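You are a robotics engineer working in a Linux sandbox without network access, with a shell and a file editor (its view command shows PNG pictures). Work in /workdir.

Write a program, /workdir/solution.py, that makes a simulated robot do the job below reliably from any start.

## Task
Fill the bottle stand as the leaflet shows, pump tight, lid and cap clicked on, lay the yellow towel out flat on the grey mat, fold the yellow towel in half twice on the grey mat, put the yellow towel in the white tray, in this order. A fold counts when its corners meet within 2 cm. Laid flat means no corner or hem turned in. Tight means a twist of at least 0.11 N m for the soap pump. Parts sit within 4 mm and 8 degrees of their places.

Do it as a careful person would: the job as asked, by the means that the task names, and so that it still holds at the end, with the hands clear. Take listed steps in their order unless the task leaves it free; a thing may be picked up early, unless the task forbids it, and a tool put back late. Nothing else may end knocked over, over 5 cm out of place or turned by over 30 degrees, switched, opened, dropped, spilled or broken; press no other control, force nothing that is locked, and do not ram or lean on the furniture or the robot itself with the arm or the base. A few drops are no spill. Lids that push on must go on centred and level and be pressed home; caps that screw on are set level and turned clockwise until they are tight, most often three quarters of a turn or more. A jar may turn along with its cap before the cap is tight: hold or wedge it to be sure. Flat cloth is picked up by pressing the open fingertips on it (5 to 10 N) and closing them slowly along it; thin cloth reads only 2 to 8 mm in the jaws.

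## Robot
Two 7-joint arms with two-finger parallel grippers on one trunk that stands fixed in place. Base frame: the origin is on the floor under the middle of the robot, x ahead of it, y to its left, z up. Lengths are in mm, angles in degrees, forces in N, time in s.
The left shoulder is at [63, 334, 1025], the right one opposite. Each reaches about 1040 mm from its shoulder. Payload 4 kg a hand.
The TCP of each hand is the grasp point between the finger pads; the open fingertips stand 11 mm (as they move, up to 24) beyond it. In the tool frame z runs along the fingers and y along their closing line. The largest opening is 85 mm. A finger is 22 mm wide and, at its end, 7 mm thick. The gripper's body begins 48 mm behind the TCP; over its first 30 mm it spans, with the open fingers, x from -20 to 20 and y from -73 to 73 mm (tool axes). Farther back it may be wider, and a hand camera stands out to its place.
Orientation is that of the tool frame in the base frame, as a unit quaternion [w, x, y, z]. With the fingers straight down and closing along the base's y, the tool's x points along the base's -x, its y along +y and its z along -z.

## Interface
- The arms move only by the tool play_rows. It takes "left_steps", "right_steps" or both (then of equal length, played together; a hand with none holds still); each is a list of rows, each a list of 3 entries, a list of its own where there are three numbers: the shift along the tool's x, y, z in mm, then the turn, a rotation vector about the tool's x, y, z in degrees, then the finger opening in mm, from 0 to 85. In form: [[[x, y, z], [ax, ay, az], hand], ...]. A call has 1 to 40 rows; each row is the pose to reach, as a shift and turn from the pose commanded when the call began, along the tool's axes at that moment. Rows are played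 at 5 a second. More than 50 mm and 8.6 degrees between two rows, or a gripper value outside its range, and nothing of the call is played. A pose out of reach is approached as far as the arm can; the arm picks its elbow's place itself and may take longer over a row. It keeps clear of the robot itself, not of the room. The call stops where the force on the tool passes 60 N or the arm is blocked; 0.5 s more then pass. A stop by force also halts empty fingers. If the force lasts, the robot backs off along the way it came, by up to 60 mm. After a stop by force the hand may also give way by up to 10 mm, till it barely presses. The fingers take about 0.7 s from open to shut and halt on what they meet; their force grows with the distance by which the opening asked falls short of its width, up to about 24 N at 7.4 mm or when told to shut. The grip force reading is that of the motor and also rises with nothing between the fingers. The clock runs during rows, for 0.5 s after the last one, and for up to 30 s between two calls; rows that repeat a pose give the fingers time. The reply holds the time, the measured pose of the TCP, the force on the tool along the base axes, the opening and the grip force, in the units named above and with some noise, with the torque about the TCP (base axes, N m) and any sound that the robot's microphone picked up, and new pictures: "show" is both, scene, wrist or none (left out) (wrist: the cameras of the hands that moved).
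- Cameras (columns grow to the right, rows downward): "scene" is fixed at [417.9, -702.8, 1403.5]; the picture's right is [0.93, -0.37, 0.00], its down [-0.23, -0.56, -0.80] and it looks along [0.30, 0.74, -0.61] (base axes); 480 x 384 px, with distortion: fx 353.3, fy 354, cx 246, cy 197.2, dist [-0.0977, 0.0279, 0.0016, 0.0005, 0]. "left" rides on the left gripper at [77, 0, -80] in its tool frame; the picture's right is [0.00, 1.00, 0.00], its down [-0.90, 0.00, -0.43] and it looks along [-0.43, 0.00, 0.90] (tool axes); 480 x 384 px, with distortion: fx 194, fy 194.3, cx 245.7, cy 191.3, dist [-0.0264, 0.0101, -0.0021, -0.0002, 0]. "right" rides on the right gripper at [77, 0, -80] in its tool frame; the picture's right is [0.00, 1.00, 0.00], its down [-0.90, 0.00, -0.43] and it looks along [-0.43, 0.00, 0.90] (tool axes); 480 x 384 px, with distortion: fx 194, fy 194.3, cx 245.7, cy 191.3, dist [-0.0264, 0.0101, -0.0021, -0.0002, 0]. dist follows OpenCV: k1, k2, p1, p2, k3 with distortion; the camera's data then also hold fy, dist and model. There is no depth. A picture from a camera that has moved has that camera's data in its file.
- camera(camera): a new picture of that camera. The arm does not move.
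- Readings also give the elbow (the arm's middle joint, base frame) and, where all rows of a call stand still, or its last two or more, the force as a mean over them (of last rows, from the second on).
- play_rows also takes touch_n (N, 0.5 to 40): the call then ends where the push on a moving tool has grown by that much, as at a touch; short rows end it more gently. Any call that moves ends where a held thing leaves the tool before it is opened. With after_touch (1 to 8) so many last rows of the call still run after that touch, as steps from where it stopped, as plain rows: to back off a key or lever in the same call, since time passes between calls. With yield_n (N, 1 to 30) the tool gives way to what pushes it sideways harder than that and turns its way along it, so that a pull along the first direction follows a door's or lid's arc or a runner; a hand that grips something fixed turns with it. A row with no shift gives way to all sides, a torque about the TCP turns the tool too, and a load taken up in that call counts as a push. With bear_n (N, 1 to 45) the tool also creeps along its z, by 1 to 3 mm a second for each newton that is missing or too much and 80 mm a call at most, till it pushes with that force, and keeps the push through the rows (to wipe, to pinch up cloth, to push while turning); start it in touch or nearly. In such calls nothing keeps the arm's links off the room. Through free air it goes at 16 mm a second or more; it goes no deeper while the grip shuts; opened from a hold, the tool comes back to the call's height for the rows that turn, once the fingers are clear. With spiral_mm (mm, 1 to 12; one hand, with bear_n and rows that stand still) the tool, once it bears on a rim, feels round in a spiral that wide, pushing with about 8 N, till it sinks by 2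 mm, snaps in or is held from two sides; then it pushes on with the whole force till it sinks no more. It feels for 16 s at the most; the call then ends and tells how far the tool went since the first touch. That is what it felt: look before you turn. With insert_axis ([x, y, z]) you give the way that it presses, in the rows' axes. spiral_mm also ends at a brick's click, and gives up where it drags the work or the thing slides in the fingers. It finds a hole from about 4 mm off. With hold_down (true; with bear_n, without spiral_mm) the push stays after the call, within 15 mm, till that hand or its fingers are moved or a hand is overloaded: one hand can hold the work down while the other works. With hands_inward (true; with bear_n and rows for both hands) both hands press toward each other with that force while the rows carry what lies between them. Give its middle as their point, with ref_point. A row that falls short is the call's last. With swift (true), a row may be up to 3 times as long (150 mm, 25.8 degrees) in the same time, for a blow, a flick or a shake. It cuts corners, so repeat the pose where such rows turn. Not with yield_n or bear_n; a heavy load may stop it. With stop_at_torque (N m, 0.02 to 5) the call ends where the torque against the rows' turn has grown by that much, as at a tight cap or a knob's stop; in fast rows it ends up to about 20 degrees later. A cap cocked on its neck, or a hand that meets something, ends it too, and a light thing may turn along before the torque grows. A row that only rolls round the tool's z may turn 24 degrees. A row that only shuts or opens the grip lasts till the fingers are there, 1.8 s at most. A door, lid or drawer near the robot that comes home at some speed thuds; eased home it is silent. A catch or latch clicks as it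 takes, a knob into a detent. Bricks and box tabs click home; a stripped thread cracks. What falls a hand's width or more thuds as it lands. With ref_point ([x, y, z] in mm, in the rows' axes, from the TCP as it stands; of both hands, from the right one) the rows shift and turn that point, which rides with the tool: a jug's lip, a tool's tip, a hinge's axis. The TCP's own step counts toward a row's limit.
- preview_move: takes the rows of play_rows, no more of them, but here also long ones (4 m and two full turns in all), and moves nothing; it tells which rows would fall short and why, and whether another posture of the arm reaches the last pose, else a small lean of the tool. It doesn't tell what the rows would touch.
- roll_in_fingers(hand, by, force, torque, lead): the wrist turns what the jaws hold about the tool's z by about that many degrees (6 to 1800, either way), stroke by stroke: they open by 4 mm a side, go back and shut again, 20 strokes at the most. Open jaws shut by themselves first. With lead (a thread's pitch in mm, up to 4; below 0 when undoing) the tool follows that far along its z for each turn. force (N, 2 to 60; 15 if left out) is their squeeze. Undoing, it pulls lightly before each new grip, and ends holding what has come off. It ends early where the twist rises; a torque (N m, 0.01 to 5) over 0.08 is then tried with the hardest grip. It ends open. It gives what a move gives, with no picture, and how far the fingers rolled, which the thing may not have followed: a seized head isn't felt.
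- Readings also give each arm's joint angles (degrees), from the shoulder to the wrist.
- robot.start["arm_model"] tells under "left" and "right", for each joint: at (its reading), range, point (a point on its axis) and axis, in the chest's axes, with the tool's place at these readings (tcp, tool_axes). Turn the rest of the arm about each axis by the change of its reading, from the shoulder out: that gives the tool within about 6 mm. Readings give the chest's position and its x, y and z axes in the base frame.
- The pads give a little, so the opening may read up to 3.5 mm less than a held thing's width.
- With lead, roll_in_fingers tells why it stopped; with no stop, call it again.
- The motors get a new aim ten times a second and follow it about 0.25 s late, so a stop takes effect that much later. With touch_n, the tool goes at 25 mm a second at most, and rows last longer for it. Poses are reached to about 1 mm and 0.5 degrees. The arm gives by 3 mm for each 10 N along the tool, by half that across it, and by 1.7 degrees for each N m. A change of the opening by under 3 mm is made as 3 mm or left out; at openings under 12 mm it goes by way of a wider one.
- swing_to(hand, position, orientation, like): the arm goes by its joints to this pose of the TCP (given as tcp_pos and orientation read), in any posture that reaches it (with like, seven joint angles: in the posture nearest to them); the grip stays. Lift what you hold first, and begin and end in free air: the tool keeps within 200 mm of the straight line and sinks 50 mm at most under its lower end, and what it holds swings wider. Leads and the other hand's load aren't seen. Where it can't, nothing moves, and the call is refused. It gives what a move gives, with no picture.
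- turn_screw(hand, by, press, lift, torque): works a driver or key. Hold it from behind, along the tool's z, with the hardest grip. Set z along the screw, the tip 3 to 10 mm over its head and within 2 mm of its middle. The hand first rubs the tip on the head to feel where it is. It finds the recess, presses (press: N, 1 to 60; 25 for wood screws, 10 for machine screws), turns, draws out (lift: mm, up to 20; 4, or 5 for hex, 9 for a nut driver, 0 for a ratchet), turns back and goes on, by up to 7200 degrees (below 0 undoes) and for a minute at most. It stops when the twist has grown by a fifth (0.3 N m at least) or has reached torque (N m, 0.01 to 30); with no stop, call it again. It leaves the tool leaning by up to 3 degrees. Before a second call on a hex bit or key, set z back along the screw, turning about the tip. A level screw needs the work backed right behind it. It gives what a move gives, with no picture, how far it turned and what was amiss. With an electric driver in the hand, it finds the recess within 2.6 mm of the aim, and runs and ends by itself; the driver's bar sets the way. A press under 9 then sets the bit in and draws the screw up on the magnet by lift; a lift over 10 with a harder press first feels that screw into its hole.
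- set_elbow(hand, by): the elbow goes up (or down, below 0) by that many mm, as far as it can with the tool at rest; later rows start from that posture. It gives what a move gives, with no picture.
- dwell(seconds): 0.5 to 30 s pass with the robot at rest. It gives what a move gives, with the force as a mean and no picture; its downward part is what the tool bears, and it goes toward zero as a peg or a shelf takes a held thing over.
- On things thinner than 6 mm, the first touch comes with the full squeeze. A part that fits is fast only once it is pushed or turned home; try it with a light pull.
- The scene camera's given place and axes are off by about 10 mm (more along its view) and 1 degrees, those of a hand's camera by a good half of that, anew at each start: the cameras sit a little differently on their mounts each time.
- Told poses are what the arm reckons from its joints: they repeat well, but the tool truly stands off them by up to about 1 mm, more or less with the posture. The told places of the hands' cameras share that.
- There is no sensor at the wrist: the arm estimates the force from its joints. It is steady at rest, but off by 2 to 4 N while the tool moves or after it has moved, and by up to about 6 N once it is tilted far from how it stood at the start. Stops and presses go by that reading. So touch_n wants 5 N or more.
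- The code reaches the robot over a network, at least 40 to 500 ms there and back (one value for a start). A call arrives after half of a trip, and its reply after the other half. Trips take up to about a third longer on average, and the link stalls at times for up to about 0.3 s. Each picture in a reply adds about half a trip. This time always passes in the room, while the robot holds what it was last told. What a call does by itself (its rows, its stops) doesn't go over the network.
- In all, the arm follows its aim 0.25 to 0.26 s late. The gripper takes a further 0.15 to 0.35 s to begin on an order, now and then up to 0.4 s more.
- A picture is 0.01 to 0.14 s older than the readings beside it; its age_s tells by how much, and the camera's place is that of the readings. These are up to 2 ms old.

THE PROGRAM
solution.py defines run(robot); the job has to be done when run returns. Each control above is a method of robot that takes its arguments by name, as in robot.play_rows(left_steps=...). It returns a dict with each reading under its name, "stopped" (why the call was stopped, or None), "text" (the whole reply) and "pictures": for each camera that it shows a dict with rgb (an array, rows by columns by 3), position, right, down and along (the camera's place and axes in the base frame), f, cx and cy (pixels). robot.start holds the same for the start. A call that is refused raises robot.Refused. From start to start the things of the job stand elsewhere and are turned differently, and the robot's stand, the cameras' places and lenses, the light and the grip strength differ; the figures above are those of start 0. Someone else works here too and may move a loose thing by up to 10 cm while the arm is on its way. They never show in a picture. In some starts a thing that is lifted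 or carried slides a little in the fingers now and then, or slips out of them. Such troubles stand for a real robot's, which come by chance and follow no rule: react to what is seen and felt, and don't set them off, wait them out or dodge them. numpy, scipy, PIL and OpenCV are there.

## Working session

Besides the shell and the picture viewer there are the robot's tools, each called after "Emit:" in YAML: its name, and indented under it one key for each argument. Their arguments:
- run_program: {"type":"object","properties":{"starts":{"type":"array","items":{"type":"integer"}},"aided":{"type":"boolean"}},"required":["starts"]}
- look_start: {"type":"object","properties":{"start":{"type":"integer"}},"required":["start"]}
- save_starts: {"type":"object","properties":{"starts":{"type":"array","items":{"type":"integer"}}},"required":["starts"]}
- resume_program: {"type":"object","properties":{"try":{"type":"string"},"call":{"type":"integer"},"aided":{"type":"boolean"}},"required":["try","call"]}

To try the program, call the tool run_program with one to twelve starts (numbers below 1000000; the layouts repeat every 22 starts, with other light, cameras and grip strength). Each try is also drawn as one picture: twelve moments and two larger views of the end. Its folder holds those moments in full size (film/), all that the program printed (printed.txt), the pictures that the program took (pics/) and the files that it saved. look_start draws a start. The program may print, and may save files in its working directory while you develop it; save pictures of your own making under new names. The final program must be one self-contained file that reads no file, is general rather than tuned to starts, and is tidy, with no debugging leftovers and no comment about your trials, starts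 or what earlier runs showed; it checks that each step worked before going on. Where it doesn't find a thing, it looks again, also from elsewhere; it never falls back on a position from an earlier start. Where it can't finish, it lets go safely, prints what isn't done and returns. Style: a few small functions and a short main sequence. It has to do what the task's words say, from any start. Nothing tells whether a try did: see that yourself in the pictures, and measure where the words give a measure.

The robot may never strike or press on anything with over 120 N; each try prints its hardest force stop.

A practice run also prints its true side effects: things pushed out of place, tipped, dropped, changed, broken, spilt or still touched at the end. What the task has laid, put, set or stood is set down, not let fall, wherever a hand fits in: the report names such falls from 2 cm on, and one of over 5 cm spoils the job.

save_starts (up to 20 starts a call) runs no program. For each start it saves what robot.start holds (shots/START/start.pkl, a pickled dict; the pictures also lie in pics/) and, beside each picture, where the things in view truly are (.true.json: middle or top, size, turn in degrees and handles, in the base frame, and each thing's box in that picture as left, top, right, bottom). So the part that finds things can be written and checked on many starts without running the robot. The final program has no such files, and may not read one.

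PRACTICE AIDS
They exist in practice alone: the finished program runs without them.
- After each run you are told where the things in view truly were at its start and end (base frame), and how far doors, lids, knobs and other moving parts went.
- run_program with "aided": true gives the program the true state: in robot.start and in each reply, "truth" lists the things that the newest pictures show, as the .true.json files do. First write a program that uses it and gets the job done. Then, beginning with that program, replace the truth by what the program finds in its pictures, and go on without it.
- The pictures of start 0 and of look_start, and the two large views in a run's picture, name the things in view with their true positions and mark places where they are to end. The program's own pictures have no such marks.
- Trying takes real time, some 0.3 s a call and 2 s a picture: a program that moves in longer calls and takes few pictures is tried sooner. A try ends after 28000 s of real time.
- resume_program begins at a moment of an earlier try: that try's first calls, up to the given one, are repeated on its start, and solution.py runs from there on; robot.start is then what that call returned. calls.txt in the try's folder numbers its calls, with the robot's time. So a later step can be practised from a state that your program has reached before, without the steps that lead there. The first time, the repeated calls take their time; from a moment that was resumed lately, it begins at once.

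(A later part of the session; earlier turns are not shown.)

```bash
cd /workdir; sed -n 226,330p dev/m_towel.py
```

```text
                points = np.concatenate([hand_points(p, R, 10 if k else pinch.opening) for k, (p, R) in enumerate(poses[hand])])
                scores += [(body.gap(points) - 4) / 20 for body in self.obstacles]
            for pair in zip(*(poses.get(hand, repeat(hand.rest)) for hand in self.rig.hands)) if apart else []:
                scores.append((cdist(*(hand.spine(*pose) for hand, pose in zip(self.rig.hands, pair))).min() - 120) / 60)
                scores += [(cdist(*(hand_points(*pose, 44) for pose in pair)).min() - 30) / 60] if norm(pair[0][0] - pair[1][0]) < 400 else []
        tilt = max(angle_between(R[:, 2], -UP) for hand in plan for _, R in (poses[hand][0], poses[hand][-1]))
        return min(scores) if min(scores) <= 0 else min(0.4, *scores) * (1 - tilt / 100)

    def slide_fingers(self, hand, opening, sweep, force, wait):
        """Presses the fingertips on the cloth for some rows, then shuts or opens them while the hand shifts."""
        shares = [0] * wait + ([0.22, 0.44, 0.66, 1, 1, 1, 1] if sweep.any() or abs(opening - hand.opening) > 50 else [1, 1])
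        swept = np.interp(np.arange(len(shares)) - K['lag'], np.arange(len(shares)), shares)
        self.rig.play({hand: [(hand.p + swept * sweep, hand.R, hand.opening + share * (opening - hand.opening)) for share, swept in zip(shares, swept)]},
                      bear_n=force, insert_axis=(-UP @ hand.R).tolist())

    def pinch(self, plan, force=8, height=3):
        """Presses the open fingers on the cloth, shuts them and lifts a little; tells what each hand holds."""
        rig = self.rig
        self.stow(*(hand for hand in rig.hands if hand not in plan or len(plan) > 1 and norm(hand.p - plan[rig.other(hand)][0].point) < 350))
        for hand, ((point, R, opening, _), _) in plan.items():
            rig.fly(hand, tips_at(point + 45 * UP, R, opening), R, opening, self.top + 170)
        rig.follow({hand: [(tips_at(point + height * UP, R, opening), R, None)] for hand, ((point, R, opening, _), _) in plan.items()}, step=15)
        for hand, (pinch, _) in plan.items():
            self.slide_fingers(hand, 0, pinch.sweep, force, int(3 + height / 5))
        rig.play({hand: [(hand.p + lift * UP, hand.R, 0) for lift in (8, 16, 16)] for hand in plan})
        log('PINCH', {hand.name: float(hand.read("width")) for hand in plan}); self.phase('pinched')
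        return np.array([hand.read("width") for hand in plan])

    def carry(self, ways):
        self.rig.follow({hand: [(p, R, 0) for p, R in way] for hand, way in ways.items()}, step=28)
        log('HELD', {hand.name: (float(hand.read("width")), hand.read("ft_force").tolist()) for hand in ways})
        if min(hand.read("width") for hand in ways) < 1.5:
            raise Trouble("the towel has slipped out of the fingers")

    def release(self, hands, opening, away=0 * UP, mode='retreat'):
        """Opens the fingers, low over the table, and draws them off the cloth."""
        drop = min(hand.p[2] for hand in hands) - self.top - 70
        if drop > 0:
            self.rig.play(self.rig.tracks({hand: [(hand.p - drop * UP, None, None)] for hand in hands}, 28.0, 7.0))
        self.phase('carried')
        self.rig.play({hand: [(hand.p + abs(hand.R[2, 1]) * opening / 2 * UP, hand.R, opening)] * 5 for hand in hands})
        self.phase('opened')
        self.withdraw(hands, away * (mode == 'retreat'))

    def withdraw(self, hands, away=0 * UP):
        self.rig.play(self.rig.tracks({hand: [(p, hand.within_reach(p, hand.R), None) for p in (
            hand.p + 15 * away + 2 * UP, hand.p + 35 * away + 7 * UP, hand.p + 45 * away + 35 * UP, hand.p + 45 * away + 70 * UP)]
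            for hand in hands}, 40.0, 7.0))

    # Laying out

    def lay_plan(self, edge, way, hands):
        """Lifts the towel by both ends of an edge and lays it down so that it reaches out that way from the hands."""
        start, twist = frame(edge.ends.mean(0), heading(edge.inward)), wrap(heading(way) - heading(edge.inward))
        down = descent(self.spot.p - SIDE / 2 * way, way, SIDE - 30, 30)
        steps = [(start.p + (down[0] - start.p) * (0.25, 0.25, 0.4), 0.2), (start.p + (down[0] - start.p) * (0.6, 0.6, 0.8), 0.6),
                 *((p, 1) for p in down)]

        @lru_cache(None)
        def part(number, side):
            hand, aside, across = hands[number], start.local(edge.ends[number])[1], abs(side) == 90
            held, azimuth = np.array([K['d1'] if across else 26, aside - np.sign(aside) * (16 if across else 26), 0]), heading(edge.inward) + side
            pinch = pinch_across(hand, start.place(held), edge.inward, side) if across else pinch_at(hand, start.place(held), azimuth)
            plan = {hand: (pinch, held_way(hand, [(p + turn(share * twist * UP) @ start.R @ held, azimuth + share * twist) for p, share in steps]))}
            return plan if self.rate(plan, False) > 0.03 else None

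        for sides in sorted(product((90, -90, 45, -45, 135, -135, 0, 180), repeat=2), key=lambda sides: abs(np.abs(sides) - 90).sum() + 0.1 * (sides[1] - sides[0])):
            if part(0, sides[0]) and part(1, sides[1]) and self.rate({**part(0, sides[0]), **part(1, sides[1])}) > 0.03:
                return {**part(0, sides[0]), **part(1, sides[1])}
        return None

    def drag_plan(self, corner, hand, aside, deeper, peel):
        """Draws the towel by a corner across the mat, lifting it clear first where it lies in the way."""
        end, way = self.spot.at(-122, 122 * self.side), self.spot.R @ unit([1, -self.side, 0])
        point, twist = corner.p + (K['drag_inset'] + deeper) * corner.inward, wrap(heading(way) - heading(corner.inward))
        pinch = pinch_across(hand, point + 14 * corner.inward, corner.inward, aside, 56) if peel else pinch_at(hand, point, hand.bearing(point) + aside, 48)
        if (point - end) @ way < 250 or abs(twist) > 80:
            return {hand: (pinch, hung_way(hand, pinch, descent(end, way, 390, 0), 0))}
        steps = [(point + 30 * UP, 0), (point + (end - point) * 0.4 + 105 * UP, 7), (end + 8 * way + 45 * UP, 11), (end - 8 * way + 25 * UP, 11), (end + 9 * UP, 11)]
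        return {hand: (pinch, held_way(hand, [(p, heading(pinch.axes[:, 0]) + turned) for p, turned in steps]))}

    def choices(self, cloth, peel):
        """Ways to open the towel out: their worth, the places that they take hold of, and how to plan them."""
        on_mat = abs(self.mat.local(cloth.middle)[:2]).max() < 230
        for edge, azimuth in product(cloth.edges() if on_mat else [], range(0, 360, 90)):
            way = self.spot.R @ toward(azimuth)
            twist, first = angle_between(way, edge.inward), cross(UP, unit(way + edge.inward))
            hands = sorted(self.rig.hands, key=lambda hand: -hand.shoulder @ first)
            if twist < 105:
                yield 1 + edge.score - twist / 600 + 0.1 * way @ self.spot.R[:, 0], edge.ends, partial(self.lay_plan, edge, way, hands)
        for corner, hand, aside, deeper in product(cloth.corners, self.rig.hands, (0, 45, -45, 90, -90), (0, 12, 24, 36)):
            toward_mat = 0 if on_mat else 0.4 * corner.inward @ self.spot.R @ unit([1, -self.side, 0])
            worth = corner.score + toward_mat - abs(aside) / 600 - deeper / 150 - norm(corner.p - hand.shoulder) / 4000
            yield worth, [corner.p], partial(self.drag_plan, corner, hand, aside, deeper, False)
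            if peel and abs(aside) == 90 and not deeper:
                yield worth + 0.4, [corner.p], partial(self.drag_plan, corner, hand, aside, deeper, True)

    def lay(self, plan):
        """Lifts the pinched edge, draws it taut, lets it stop swinging and lays the towel down."""
        self.carry({hand: way[:3] for hand, (_, way) in plan.items()})
        first, second = plan
        apart, slack = level(first.p - second.p), np.clip(PLAIN_EDGE - 30 - norm(first.p - second.p), 0, 50) * K['stretch']
        stop = self.rig.play(self.rig.tracks({first: [(first.p + slack / 2 * apart, None, 0)] + [(None, None, 0)] * 4,
                                              second: [(second.p - slack / 2 * apart, None, 0)] + [(None, None, 0)] * 4}, 3.0, 7.0), touch_n=5)
        log('STRETCH', slack, bool(stop), [(hand.p - way[2][0]).round().tolist() for hand, (_, way) in plan.items()], [hand.read("ft_force").tolist() for hand in plan])
```

```bash
cd /workdir; cat dev/m_motion.py
```

```text
# ---------------------------------------------------------------- arms

UPPER_ARM, FOREARM, WRIST = 420.8, 314.4, 309.5


def tip_length(opening):
    """How far the fingertips stand beyond the TCP."""
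    return np.sqrt(57.15 ** 2 - (opening / 2 - 5.5) ** 2) - 32.6


@lru_cache(None)
def finger_shape(opening):
    """Points on the outside of one finger and of its knuckle, in tool axes."""
    y, tip, shut = opening / 2, tip_length(opening), 1 - opening / 85
    finger = chain([(11, y, tip - 40), (11, y, tip), (11, y + 7, tip), (11, y + 13, tip - 40)], 5)
    knuckle = chain([(19, 0, -48), (19, 12, -48), (19, y + 2, tip - 44), (11, y + 13, tip - 37), (14, y + 33, tip - 48),
                     (14, 73 - 8 * shut, 24 * shut - 87), (20, 38, -95)], 4)
    return [np.concatenate([part * (x, 1, 1) for x in (-1, 0, 1)]) for part in (finger, knuckle)]


@lru_cache(None)
def hand_shape(opening):
    """Points on the outside of the gripper and its camera, in tool axes."""
    parts = [part * (1, side, 1) for part in finger_shape(opening) for side in (-1, 1)]
    for spans in (((-55, -30), (-18, 18), (-115, -78)), ((60, 97), (-20, 20), (-115, -80)), ((35, 80), (-45, 45), (-160, -130))):
        parts.append(block(*(np.linspace(*span, 4) for span in spans)))
    return np.concatenate([*parts, drum((38, -78), (42, -120), (46, -170), (46, -220), step=30)])


@lru_cache(None)
def finger_solids(opening):
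    return [Solid(part * (1, side, 1)) for part in finger_shape(opening) for side in (-1, 1)]


def hand_points(p, R, opening):
    return p + hand_shape(round(opening)) @ R.T


def insist(stop):
    """Makes trouble of a move that stopped."""
    if stop:
        raise (OutOfReach if stop == "out of reach" else Trouble)(f"a move stopped: {stop}")


class Hand:
    """One arm: where its tool is, what it reads and what it can reach."""

    def __init__(self, rig, name):
        self.rig, self.name = rig, name
        start = rig.reply
        model = start["arm_model"][name]
        self.shoulder = start["chest position"] + np.array(model["point"][1]) @ start["chest axes"]
        self.base_sign = np.sign(model["axis"][0][2])
        self.roll_sign = np.sign(np.dot(model["axis"][6], model["tool_axes"][2]))
        self.opening = min(85.0, self.read("width"))
        self.p, self.R = self.pose()
        picture = start["pictures"][name]
        self.camera = (picture["position"] - self.p) @ self.R
        self.camera_axes = self.R.T @ np.array([picture[axis] for axis in ("right", "down", "along")]).T
        self.mount, self.gain = np.zeros(6), np.ones(3)
        outward = 15 * np.sign(self.shoulder[1])
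        self.rest = self.shoulder + 400 * toward(outward) + 10 * UP, aim(outward, 10)

    def read(self, what):
        return np.array(self.rig.reply[f"{self.name}_{what}"], float)[()]

    def pose(self):
        return self.read("tcp_pos"), Rotation.from_quat(np.roll(self.read("orientation"), -1)).as_matrix()

    def bearing(self, point):
        return heading(point - self.shoulder)

    def posture(self, p, R):
        """Stretch, wrist bend, roll of the last joint, roll of forearm plus tool, and the elbow at its highest."""
        wrist = p - WRIST * R[:, 2]
        stretch = norm(wrist - self.shoulder)
        line = (wrist - self.shoulder) / stretch
        along = min(UPPER_ARM, (stretch ** 2 + UPPER_ARM ** 2 - FOREARM ** 2) / (2 * stretch))
        side = unit([-line[1], line[0], 0])
        elbow = self.shoulder + along * line + np.sqrt(UPPER_ARM ** 2 - along ** 2) * unit(UP - line[2] * line)
        fore = unit(wrist - elbow)
        hinge = cross(fore, R[:, 2])
        hinge = hinge * np.sign(hinge @ side) + 0.15 * side
        carried = swing_between(fore, R[:, 2]) @ side
        last, whole = (np.degrees(np.arctan2(-v @ R[:, 0], -v @ R[:, 1])) for v in (hinge, carried))
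        return stretch, angle_between(fore, R[:, 2]), last, whole, elbow

    def ease(self, p, R, least_bend=0.0):
        """Room to the nearest limit of the arm: 1 is comfortable, under 0 out of reach."""
        stretch, bend, last, whole, _ = self.posture(p, R)
        return min((731 - stretch) / 40, (stretch - 300) / 40, (114 - bend) / 15, 1 + (bend - least_bend) / 20,
                   (170 - max(abs(last), abs(whole))) / 30, 1.0)

    def twisted(self):
        joints = self.read("joint angles")
        return joints[5] < 5 or abs(joints[4]) > 110

    def within_reach(self, p, R):
        """The axes, leant away from the shoulder as far as a stretched arm needs."""
        for tilt in range(0, 60, 2):
            leant = lean(self.bearing(p), tilt) @ R
            if norm(p - WRIST * leant[:, 2] - self.shoulder) < 724:
                break
        return leant

    def spine(self, p, R):
        """Points along the middle of the arm."""
        return chain([self.shoulder, self.posture(p, R)[4], p - WRIST * R[:, 2], p - 150 * R[:, 2]], 8)

    def line(self, start, end):
        """The straight way between two poses, rolling the way round that the last joint allows, and its turn."""
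        (p0, R0), (p1, R1) = start[:2], end[:2]
        tip = turn_of(swing_between(R0[:, 2], R1[:, 2]))
        roll = turn_of((turn(tip) @ R0).T @ R1)[2]

        def at(share):
            return p0 + (p1 - p0) * share, turn(tip * share) @ R0 @ turn(roll * share * UP)

        if abs(roll) + norm(tip) > 20:
            rolls = [self.posture(*at(share))[3] for share in np.linspace(0, 1, 9)]
            roll -= 360 * np.round(np.unwrap(rolls, period=360)[-1] / 360)
        return at, np.hypot(roll, norm(tip))


class Rig:
    """The robot, with its newest readings and moves in the base frame."""

    def __init__(self, robot):
        self.robot, self.reply, self.snaps = robot, robot.start, 0
        self.hands = self.left, self.right = Hand(self, "left"), Hand(self, "right")

    def other(self, hand):
        return self.right if hand is self.left else self.left

    def nearest(self, point):
        return min(self.hands, key=lambda hand: norm(hand.shoulder - point))

    def play(self, tracks, **options):
        """Plays {hand: [(place, axes, opening), ...]}; tells why it stopped, or None."""
        for first in range(0, max(1, len(next(iter(tracks.values()))) - 1), 39):
            rows = {h.name + "_steps": [[((p - h.p) @ h.R).tolist(), turn_of(h.R.T @ R).tolist(), float(g)]
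                                        for p, R, g in track[first:first + 40]] for h, track in tracks.items()}
            try:
                self.reply = self.robot.play_rows(**rows, **options)
            except self.robot.Refused as refusal:
                raise Trouble(f"a move was refused: {refusal}") from refusal
            self.snaps += "snap" in self.reply["text"]
            stop = self.reply["stopped"] or ("out of reach" if "short by" in self.reply["text"] else None)
            for hand, track in tracks.items():
                hand.p, hand.R, hand.opening = *hand.pose(), track[first:first + 40][-1][2]
            if stop:
                return stop
        return None

    def tracks(self, ways, step, swing):
        """Rows through {hand: [(place, axes, opening), ...]}; None keeps a value."""
        tracks = {hand: [(hand.p, hand.R, hand.opening)] for hand in ways}
        for goals in zip(*ways.values()):
            legs, count = {}, 1
            for hand, goal in zip(ways, goals):
                last = tracks[hand][-1]
                goal = [old if new is None else new for new, old in zip(goal, last)]
                at, turned = hand.line(last, goal)
                legs[hand] = at, goal[2]
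                count = max(count, int(np.ceil(max(norm(goal[0] - last[0]) / step, turned / swing))))
            for hand, (at, opening) in legs.items():
                tracks[hand] += [(*at(k / count), opening) for k in range(1, count + 1)]
        return {hand: track[1:] for hand, track in tracks.items()}

    def follow(self, ways, step=40.0, swing=7.0, **options):
        """Moves through way points; any stop is trouble."""
        insist(self.play(self.tracks(ways, step, swing), **options))

    def go(self, hand, p=None, R=None, opening=None, **options):
        self.follow({hand: [(p, R, opening)]}, **options)

    def travel(self, goals, height):
        """Takes {hand: (place, axes, opening)} there through free air at a safe height, and lets the arms settle."""
        ways = {}
        for hand, (p, R, opening) in goals.items():
            rise, over = at_height(hand.p, max(hand.p[2], height)), at_height(p, max(p[2], height))
            ways[hand] = [(rise, hand.R, None), (over, R, opening), (p, R, None), (p, R, None)]
        tracks = {hand: [(p, hand.within_reach(p, R), g) for p, R, g in track[:-2]] + track[-2:]
                  for hand, track in self.tracks(ways, 75.0, 15.0).items()}
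        insist(self.play(tracks, swift=True))

    def fly(self, hand, p, R, opening, height):
        """Takes an empty hand to a pose through free air; by its joints where the straight way would twist the arm."""
        at = hand.line((at_height(hand.p, max(hand.p[2], height)), hand.R), (at_height(p, max(p[2], height)), R))[0]
        if not hand.twisted() and all(hand.ease(q, hand.within_reach(q, axes), 30) > 0 for q, axes in map(at, np.linspace(0.1, 0.9, 9))):
            with suppress(OutOfReach):
                return self.travel({hand: (p, R, opening)}, height)
        rise, over = (at_height(q, max(q[2], height + 60)) for q in (hand.p, p))
        with suppress(OutOfReach):
            self.go(hand, rise, hand.within_reach(rise, hand.R), opening)
        self.swing(hand, over, hand.within_reach(over, R))
        self.travel({hand: (p, R, opening)}, p[2])

    def feel(self, hand, p, force=6.0):
        """Goes toward a place till the tool touches something; tells how far short it stopped."""
        stop = self.play(self.tracks({hand: [(p, None, None)]}, 5.0, 7.0), touch_n=force)
        if stop and "as much as was asked" not in stop:
            insist(stop)
        return norm(hand.p - p)

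    def press(self, hand, force, rows=4):
        """Bears straight down."""
        self.play({hand: [(hand.p, hand.R, hand.opening)] * rows}, bear_n=force, insert_axis=(-UP @ hand.R).tolist())

    def swing(self, hand, p, R):
        """Goes to a pose by the joints, ending with the elbow up; by way of its rest where there is no other."""
        _, bend, last, _, elbow = hand.posture(p, R)
        upper, wrist = elbow - hand.shoulder, p - WRIST * R[:, 2]
        like = [hand.base_sign * heading(upper), angle_between(upper, UP), 0, angle_between(upper, wrist - elbow),
                0, bend, hand.roll_sign * last]
        goal = dict(position=np.asarray(p, float).tolist(), orientation=np.roll(Rotation.from_matrix(R).as_quat(), 1).tolist())
        for attempt in range(4):
            with suppress(self.robot.Refused):
                self.reply = self.robot.swing_to(hand=hand.name, **goal, **({"like": np.array(like).tolist()} if attempt < 3 else {}))
                hand.p, hand.R = hand.pose()
                return
            with suppress(OutOfReach):
                self.go(hand, hand.rest[0] + 50 * attempt * UP, hand.rest[1])
        raise OutOfReach("the arm finds no way")
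```

```bash
cd /workdir; grep -n "def second_fold" -A48 dev_027/m_towel.py; grep -n "^K = " -A4 dev_027/m_towel.py; cat dev/x16.py; cat dev/x15.py; cat shots/0/pics/000_scene.true.json | head -c 3500
```

```text
381:    def second_fold(self, half):
382-        """The best plan that lays the first corner of the halved towel on the second, and its worth, the way to the tray counted."""
383-        a, b, c, d = half
384-        inset, onward = K['along2'] * level(c + d - a - b), self.best_lift(halved(half[[0, 3, 2, 1]]), self.tray)[0]
385-        plans = [{hand: part} for hand in self.rig.hands
386-                 for part in self.fold_plans(hand, a + inset, b + inset + K['end2'] * UP, K['d2'], K['d2'] - K['k2'], K['apex2'], K['lean2'], K['w2'])]
387-        return max(((self.rate(plan) + min(onward, 0.3), plan)
388-                    for plan in plans), key=itemgetter(0))
389-
390-    def fold(self, plan, least, opening, mode, height=3, force=8):
391-        pinch = next(iter(plan.values()))[0]
392-        log('PLAN fold', self.rate(plan), heading(pinch.sweep), [(h.name, round(heading(p.axes[:, 0])), round(angle_between(p.axes[:, 2], -UP)), round(angle_between(w[-1][1][:, 2], -UP))) for h, (p, w) in plan.items()])
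393-        if self.rate(plan) < -0.1:
394-            raise Trouble("the towel does not lie within reach")
395-        try:
396-            if self.pinch(plan, force, height).min() < least:
397-                raise Trouble("the fingers missed a layer of the towel")
398-            self.carry({hand: way for hand, (_, way) in plan.items()})
399-        finally:
400-            self.release(plan, opening, level(pinch.sweep), mode)
401-
402-    def fold_once(self, quad):
403-        """Folds the flat towel with both hands; gives the corners that should now bound it, the next to be moved first."""
404-        quad = max((np.roll(quad[::step], k, 0) for k, step in product(range(4), (1, -1))), key=lambda turned: self.first_fold(turned)[0])
405-        for k in 3, 2, 0, 1:
406-            quad[k] = self.close_corner(self.rig.hands[k in (1, 2)], quad[k])
407-        half = max((halved(quad), halved(quad)[[1, 0, 3, 2]]), key=lambda turned: self.second_fold(turned)[0])
408-        self.fold(self.first_fold(quad, K['shear'] * level(half[1] - half[0]))[1], 2, K['open1'], K['mode1'])
409-        self.where = half.mean(0)
410-        return half
411-
412-    def fold_twice(self, half):
413-        """Folds the halved towel with one hand; gives the corners that should now bound it, the towel's own first."""
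414-        hand, = self.second_fold(half)[1]
415-        self.stow(self.rig.other(hand))
416-        half = np.array([self.close_corner(hand, p, 8) for p in half[1::-1]][::-1] + [*half[2:]])
417-        self.fold(self.second_fold(half)[1], 5.9, K['open2'], K['mode2'], 6, K['force2'])
418-        quarter = halved(half[[0, 3, 2, 1]])
419-        self.where = quarter.mean(0)
420-        return quarter
421-
422-    def unfold(self, quarter):
423-        """Takes the upper layers by their free edge and lays the towel out halved; gives where its own corners should be."""
424-        inward, plans = level(quarter[3] - quarter[0]), []
425-        for hand, side, azimuth in product(self.rig.hands, (90, -90), range(0, 360, 90)):
426-            way, pinch = self.spot.R @ toward(azimuth), pinch_across(hand, quarter[:2].mean(0) + 42 * inward, inward, side, 50, K['peel'])
427-            twist = wrap(heading(way) - heading(inward))
428-            plan, own = {hand: (pinch, hung_way(hand, pinch, descent(self.spot.p - 115 * way, way, 265, 20), twist))}, turn(twist * UP) @ level(quarter[0] - quarter[1])
429-            plans.append((self.rate(plan) - 0.1 * own @ self.spot.R[:, 0] - abs(twist) / 3000, plan, [self.spot.p + 75 * own + end * way for end in (-145, 145)]))
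11:K = dict(drag_inset=36, twist=0, stretch=1, lag=0, d1=34, k1=2, skew1=0, side1=16, apex1=90, end1=16, open1=24, mode1='retreat', shear=8,
12-         d2=56, w2=44, lean2=0, force2=8, k2=-9, along2=72, apex2=100, end2=22, open2=30, mode2='retreat', always=0, keep=1,
13-         px=42, py=42, phi=45, open3=70, force3=12, drag3=25, least3=9, back=0, sweep3=0, spread3=6, peel=0)
14-
15-

V2 = dict(V=dict(w2=44, slant2=0, k2=8, end2=26, open2=50, mode2='retreat', drag2=25),
          W=dict(w2=58, slant2=0, k2=8, end2=26, open2=70, mode2='up', drag2=25),
          T=dict(w2=44, slant2=35, k2=5, end2=18, open2=26, mode2='retreat', drag2=25))
LIFTS = dict(C=(50, 50, 45, 85), D=(58, 58, 45, 85))
TOWELS = (3, 10, 13, 18, 21, 5, 8, 16, 25, 32, 35, 54)
def choose(r, trial):
    k = TOWELS.index(START) + trial; b = 'VWT'[k % 3]
    return {**V2[b], 'v1': 'A', 'v2': b, 'moves': 3, 'once': 1}
def next_lift(r, move):
    k = TOWELS.index(START) + 5 * move; name, back = 'CD'[k % 2], k // 2 % 2
    return f'{name}{back}', dict(zip(('px', 'py', 'phi', 'open3'), LIFTS[name]), back=14 * back, sweep3=0, force3=12, spread3=8)

def job(robot, rig):
    mat, B = begin(robot, rig)
    towel_trials(robot, rig, Laundry(rig, mat, [B.stand]), choose, 310)

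V1 = dict(A=dict(lag=0), B=dict(lag=0.5))
V2 = dict(P=dict(d2=56, w2=44, end2=32, open2=30, mode2='retreat', along2=64, k2=-4),
          Q=dict(d2=66, w2=50, end2=26, open2=34, mode2='retreat', along2=64, k2=-4),
          R=dict(d2=54, w2=44, end2=30, open2=50, mode2='up', along2=64, k2=0))
LIFTS = dict(C=(50, 50, 45, 85), D=(58, 58, 45, 85))
TOWELS = (3, 10, 13, 18, 21, 5, 8, 16, 25, 32, 35, 54)
def choose(r, trial):
    k = TOWELS.index(START) + trial; a, b = 'AB'[k % 2], 'PQR'[k % 3]
    return {**V1[a], **V2[b], 'v1': a, 'v2': b, 'moves': 3, 'once': 1}
def next_lift(r, move):
    k = TOWELS.index(START) + 5 * move; name, back, sweep = 'CD'[k % 2], k // 2 % 2, k // 4 % 2
    return f'{name}{back}{sweep}', dict(zip(('px', 'py', 'phi', 'open3'), LIFTS[name]), back=14 * back, sweep3=sweep, force3=12, spread3=8)

def job(robot, rig):
    mat, B = begin(robot, rig)
    towel_trials(robot, rig, Laundry(rig, mat, [B.stand]), choose, 310)
{"time_s": 0.0, "things": [{"name": "soap bottle", "centre": [667.0, 529.0, 791.0], "size": [52.0, 52.0, 103.0], "yaw": -99.0, "tilt": 0, "foot_top_z": [740.0, 843.0], "box": [183, 115, 199, 144]}, {"name": "freshener jar", "centre": [548.0, 472.0, 767.0], "size": [53.0, 53.0, 54.0], "yaw": 105.0, "tilt": 0, "foot_top_z": [740.0, 794.0], "box": [156, 138, 173, 157]}, {"name": "gargle bottle", "centre": [617.0, 323.0, 784.0], "size": [41.0, 41.0, 88.0], "yaw": 79.0, "tilt": 0, "foot_top_z": [740.0, 828.0], "box": [186, 146, 200, 172]}, {"name": "soap pump", "centre": [675.0, 447.0, 763.0], "size": [31.0, 50.0, 122.0], "yaw": -154.0, "tilt": 90, "foot_top_z": [748.0, 779.0], "box": [185, 136, 209, 153]}, {"name": "vented lid", "centre": [633.0, 634.0, 749.0], "size": [53.0, 53.0, 18.0], "yaw": 169.0, "tilt": 0, "foot_top_z": [740.0, 758.0],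 "box": [172, 124, 185, 134]}, {"name": "dosing cap", "centre": [539.0, 321.0, 752.0], "size": [34.0, 34.0, 24.0], "yaw": -68.0, "tilt": 0, "foot_top_z": [740.0, 764.0], "box": [166, 166, 177, 178]}, {"name": "yellow towel", "centre": [925.0, -164.0, 758.0], "corners": [[986.0, -266.0, 764.0], [988.0, -38.0, 745.0], [773.0, -96.0, 748.0], [836.0, -196.0, 748.0]], "top_z": 795.0, "own_corners": [[898.0, -189.0, 743.0], [948.0, -261.0, 743.0], [961.0, -50.0, 743.0], [773.0, -96.0, 748.0]], "lies_open": 0.39, "box": [289, 202, 396, 260]}, {"name": "grey mat", "top": [715.0, 90.0, 744.0], "size": [380.0, 380.0], "yaw": -90.0}, {"name": "white tray", "top": [632.0, -280.0, 744.0], "size": [224.0, 224.0], "yaw": -87.0}, {"name": "pump holder", "centre": [655.0, 410.0, 791.0], "size": [59.0, 59.0, 102.0], "yaw": -90.0, "tilt": 0, "foot_top_z": [740.0, 842.0], "box": [192, 129, 206, 159]}, {"name": "white tray", "centre": [632.0, -280.0, 752.0], "size": [230.0, 230.0, 25.0], "yaw": -87.0, "tilt": 0, "foot_top_z": [740.0, 765.0], "box": [206, 251, 343, 369]}, {"name": "bottle stand", "centre": [760.0, 413.0, 753.0], "size": [202.0, 72.0, 26.0], "yaw": -90.0, "tilt": 0, "foot_top_z": [740.0, 766.0], "box": [207, 130, 242, 164]}]}
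```

```bash
cd /workdir; cat tools/fa.py | head -50; python3 tools/fa.py 028 F3 | cut -c1-230
```

```text
import sys,json,glob,numpy as np
run=sys.argv[1]; tags=sys.argv[2].split(',')
f=lambda c:str(np.asarray(c).round().astype(int).tolist()).replace(' ','')
R={}
for p in glob.glob(f'/workdir/runs/{run}_start*/log.txt'):
    st=p.split('start')[1].split('/')[0]; w=held=''
    for l in open(p):
        if l.startswith('PINCH'): w='/'.join(x.split(': ')[1] for x in l.strip()[7:-1].split(', '))
        if l[:3] in ('F1 ','F2 ','F3 '): R.setdefault(l[:2],[]).append((json.loads(l[3:]),st,w))
for tag in tags:
    for d,st,w in sorted(R.get(tag,[]),key=lambda r:(r[0]['v'] if len(sys.argv)<4 else 0,r[1],r[0]['n'])):
        b,a=np.array(d['before']),np.array(d['after']); h=f"{d['v']} {st}:{d['n']} w{w}"
        if tag=='F1': print(h,'len',f([b[1,1]-b[0,1],b[3,1]-b[2,1],b[0,0]-b[2,0],b[1,0]-b[3,0]]),'res',f(a[2:]-a[:2]),'fix',f((a-b)[:2,:2]))
        if tag=='F2': print(h,'S',d['spread'],'pre',f([b[1]-b[0],b[2]-b[3]])[:],'res',f(a[1:]-a[0]),'base',f((a-b)[0,:2]),'seen',f(d['seen']))
        if tag=='F3': print(h,'' if d['ok'] else 'MISS',d['spread'],f((b[1:]-b[0])[:,:2]),'d',f(((a[1:]-a[0])-(b[1:]-b[0]))[:,:2]),'z',f(a[:,2]),'off',f(d['off']),'top',int(d['top']-744),f(d['size']))
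C 8:146 w16.0  [24, 108] [[12,-4],[22,-11],[5,-11]] d [[61,80],[60,83],[61,82]] z [3,3,15,16] off [-8,-4] top 34 [153,131,144,158]
R 25:138 w8.1 MISS [27, 27] [[5,2],[9,5],[-17,11]] d [[0,0],[0,0],[0,0]] z [3,9,14,32] off [24,375] top 36 [164,158,162,139]
R 3:147 w7.7 MISS [43, 43] [[7,-2],[15,-8],[-26,5]] d [[0,-1],[-1,-2],[0,3]] z [3,8,13,29] off [-87,-319] top 48 [174,132,144,134]
S 16:151 w7.3 MISS [29, 29] [[18,-13],[25,-15],[-2,-17]] d [[0,0],[0,1],[0,0]] z [3,5,15,27] off [59,377] top 46 [170,147,147,156]
S 16:172 w7.3 MISS [25, 25] [[19,-5],[24,-4],[-2,-6]] d [[0,0],[0,0],[0,0]] z [3,3,10,28] off [44,391] top 46 [169,148,147,158]
S 25:117 w8.1 MISS [26, 26] [[3,4],[9,7],[-16,11]] d [[0,0],[0,1],[0,0]] z [3,9,13,34] off [42,356] top 36 [168,160,161,141]
S 3:127 w7.7  [26, 42] [[3,1],[9,-3],[-16,7]] d [[2,-5],[3,-7],[-11,-2]] z [3,8,13,29] off [-22,12] top 44 [149,117,146,146]
S 54:132 w8.2 MISS [48, 48] [[15,-9],[24,-17],[-17,7]] d [[0,0],[1,0],[0,0]] z [3,5,8,20] off [46,348] top 43 [175,146,163,149]
S 54:153 w8.2 MISS [43, 43] [[14,-6],[24,-12],[-14,9]] d [[0,0],[0,-1],[0,0]] z [3,4,6,19] off [43,351] top 42 [170,148,165,150]
nxA 16:159 w7.3  [29, 25] [[18,-13],[25,-14],[-2,-17]] d [[3,3],[0,6],[1,4]] z [3,4,10,29] off [-28,3] top 46 [163,148,151,157]
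nxA 25:104 w8.1  [26, 25] [[9,3],[13,6],[-12,14]] d [[-6,1],[-5,2],[-4,0]] z [3,9,12,36] off [-18,3] top 37 [167,157,160,142]
nxA 25:146 w8.1  [27, 26] [[5,2],[9,5],[-17,11]] d [[-2,1],[-2,3],[-1,2]] z [3,9,14,31] off [-17,4] top 36 [165,157,161,142]
nxA 3:104 w7.3  [27, 27] [[23,12],[26,7],[2,19]] d [[-18,-10],[-16,-7],[-16,-8]] z [3,8,15,31] off [1,15] top 38 [167,153,158,149]
nxA 3:156 w7.7  [43, 43] [[7,-3],[14,-10],[-26,8]] d [[-1,0],[0,-1],[1,0]] z [3,8,13,29] off [1,1] top 48 [153,112,153,148]
nxA 5:118 w7.9  [45, 53] [[36,-4],[44,-12],[27,-10]] d [[10,-3],[8,0],[12,1]] z [3,3,9,33] off [-18,2] top 39 [159,161,156,140]
nxA 54:140 w8.2  [48, 45] [[15,-9],[25,-17],[-17,7]] d [[-2,0],[0,1],[2,0]] z [3,4,6,23] off [-8,4] top 42 [174,146,162,150]
nxB 16:138 w7.3  [27, 27] [[19,-11],[24,-13],[-2,-18]] d [[-2,-1],[0,2],[-1,1]] z [3,5,15,27] off [-40,2] top 46 [167,150,146,155]
nxB 16:180 w7.3  [25, 25] [[19,-5],[24,-4],[-2,-6]] d [[-2,-1],[-1,-4],[-1,-3]] z [3,5,12,29] off [-33,4] top 45 [166,148,145,158]
nxB 25:125 w8.1  [26, 26] [[3,4],[9,8],[-16,11]] d [[1,-2],[0,-2],[0,0]] z [3,9,13,32] off [-29,3] top 36 [165,157,157,144]
nxB 3:134 w7.7  [42, 42] [[5,-4],[12,-10],[-27,5]] d [[0,-1],[0,-1],[0,-1]] z [3,8,13,29] off [0,1] top 44 [174,119,142,150]
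nxB 54:119 w8.2  [44, 44] [[17,-9],[25,-18],[-13,5]] d [[-3,1],[0,2],[-2,0]] z [3,5,9,26] off [-23,0] top 42 [176,144,160,154]
nxB 54:161 w8.2  [43, 45] [[14,-6],[24,-13],[-14,9]] d [[0,0],[1,-1],[-1,-1]] z [3,4,6,18] off [-24,3] top 42 [176,147,161,152]
nxB 8:121 w9.2  [43, 23] [[36,11],[43,3],[25,1]] d [[-24,-14],[-22,-13],[-21,-11]] z [3,8,24,26] off [-19,17] top 31 [159,155,144,158]
nyA 16:167 w7.3  [25, 25] [[19,-12],[23,-11],[-3,-13]] d [[-1,5],[0,4],[0,8]] z [3,3,10,28] off [5,-26] top 46 [167,147,149,156]
nyA 25:112 w8.1  [25, 26] [[3,3],[9,7],[-15,16]] d [[0,0],[1,0],[0,-4]] z [3,9,13,34] off [3,-7] top 36 [167,160,161,141]
nyA 25:154 w8.1  [26, 27] [[3,3],[8,8],[-17,15]] d [[1,0],[2,-2],[0,-3]] z [3,9,14,32] off [2,-8] top 36 [165,158,162,140]
nyA 3:112 w7.3  [27, 26] [[5,2],[10,-1],[-13,12]] d [[-2,-1],[-2,-2],[-3,-4]] z [3,8,15,32] off [4,-9] top 38 [162,155,162,147]
nyA 3:164 w7.7  [43, 43] [[7,-2],[15,-9],[-26,4]] d [[-3,-4],[-2,-7],[1,3]] z [3,8,12,17] off [10,-20] top 59 [177,121,139,150]
nyA 5:126 w7.9  [53, 55] [[45,-8],[52,-12],[39,-10]] d [[3,2],[2,-1],[1,1]] z [3,3,9,33] off [0,-13] top 40 [156,157,157,143]
nyA 54:148 w8.2  [45, 43] [[12,-10],[24,-18],[-14,8]] d [[2,3],[-1,4],[0,2]] z [3,4,6,19] off [2,-10] top 42 [168,148,168,151]
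nyB 16:146 w7.3  [27, 29] [[16,-14],[23,-14],[-5,-16]] d [[1,0],[1,-2],[2,-1]] z [3,5,15,27] off [0,-20] top 46 [170,150,147,153]
nyB 16:188 w7.3  [25, 26] [[16,-8],[21,-10],[-4,-8]] d [[2,-1],[3,-2],[2,-2]] z [3,4,12,29] off [0,-21] top 45 [167,148,148,154]
nyB 25:133 w8.1  [26, 27] [[4,2],[10,5],[-15,13]] d [[0,0],[-1,-1],[-2,-1]] z [3,9,14,32] off [3,-12] top 36 [165,158,162,139]
nyB 3:142 w7.7  [42, 43] [[5,-5],[12,-11],[-27,4]] d [[1,2],[2,1],[1,4]] z [3,8,13,29] off [-3,-22] top 48 [154,118,162,149]
nyB 54:127 w8.2  [44, 48] [[13,-9],[23,-17],[-15,6]] d [[2,-1],[1,-1],[-2,2]] z [3,5,8,20] off [0,-8] top 43 [173,146,165,149]
nyB 54:169 w8.2  [45, 44] [[13,-8],[24,-15],[-14,8]] d [[1,0],[1,-1],[1,-1]] z [3,4,6,17] off [2,-8] top 43 [168,146,169,150]
nyB 8:129 w9.2  [23, 24] [[12,-4],[20,-12],[3,-10]] d [[-1,-1],[1,-1],[1,-2]] z [3,8,23,26] off [2,-23] top 31 [160,154,148,152]
```

```bash
cd /workdir; for r in 025 026 027; do echo == $r; python3 tools/fa.py $r F3 | grep -E " (C|D)[0-9]* " | cut -c1-220; done; python3 tools/fa.py 025 F2 | cut -c1-220
```

```text
== 025
== 026
== 027
A 10:94 w5.9 S 34 pre [[10,-5,11],[12,-3,18]] res [[10,0,5],[11,-8,9],[-17,12,18]] base [-2,0] seen [[0,20],[0,-141],[-156,-144],[-171,6]]
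A 5:111 w11.5 S 13 pre [[0,1,13],[6,5,16]] res [[0,3,6],[2,2,14],[-11,-1,19]] base [-1,2] seen [[7,2],[3,-145],[-154,-146],[-159,4]]
B 10:319 w5.9 S 34 pre [[8,-15,9],[18,10,10]] res [[7,-15,8],[-22,3,0],[-24,-5,14]] base [1,0] seen [[7,-1],[-5,-155],[-152,-156],[-159,5]]
B 13:131 w7.3 S 36 pre [[12,-5,12],[14,4,15]] res [[12,-2,9],[-13,1,13],[-25,2,18]] base [3,1] seen [[4,10],[0,-146],[-161,-150],[-173,2]]
B 3:227 w6.3 S 47 pre [[4,-10,14],[18,16,8]] res [[4,-8,8],[-37,15,7],[-33,-1,19]] base [2,0] seen [[0,3],[-13,-144],[-167,-146],[-165,1]]
B 7:269 w6.1 S 32 pre [[-3,7,16],[7,9,15]] res [[-3,12,8],[-15,16,8],[-32,6,18]] base [0,0] seen [[-5,4],[-2,-146],[-160,-157],[-168,-5]]
C 0:316 w8.3 S 32 pre [[10,-1,14],[6,19,11]] res [[10,2,4],[32,-1,3],[25,-17,21]] base [-1,0] seen [[22,-2],[12,-151],[-152,-148],[-151,0]]
C 13:317 w6.5 S 29 pre [[3,14,0],[19,7,13]] res [[4,15,1],[10,28,0],[-5,28,10]] base [-9,-1] seen [[1,16],[1,-146],[-154,-144],[-168,12]]
C 16:113 w5.9 S 18 pre [[9,-3,12],[17,10,14]] res [[8,0,6],[-1,10,10],[-10,-6,20]] base [-2,0] seen [[-4,8],[-12,-145],[-165,-144],[-167,7]]
C 18:97 w6.8 S 14 pre [[13,0,12],[14,9,10]] res [[14,2,5],[14,-1,11],[2,3,21]] base [-1,-1] seen [[2,5],[-9,-156],[-151,-153],[-157,4]]
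C 5:346 w8.8 S 28 pre [[-2,4,18],[9,-14,11]] res [[1,10,6],[12,4,15],[-7,26,19]] base [7,-6] seen [[21,16],[4,-141],[-155,-144],[-141,23]]
C 8:111 w6.4 S 26 pre [[3,2,12],[11,4,12]] res [[3,3,9],[3,-15,14],[-11,-20,18]] base [-1,0] seen [[-1,-3],[-7,-155],[-163,-154],[-151,-1]]
```

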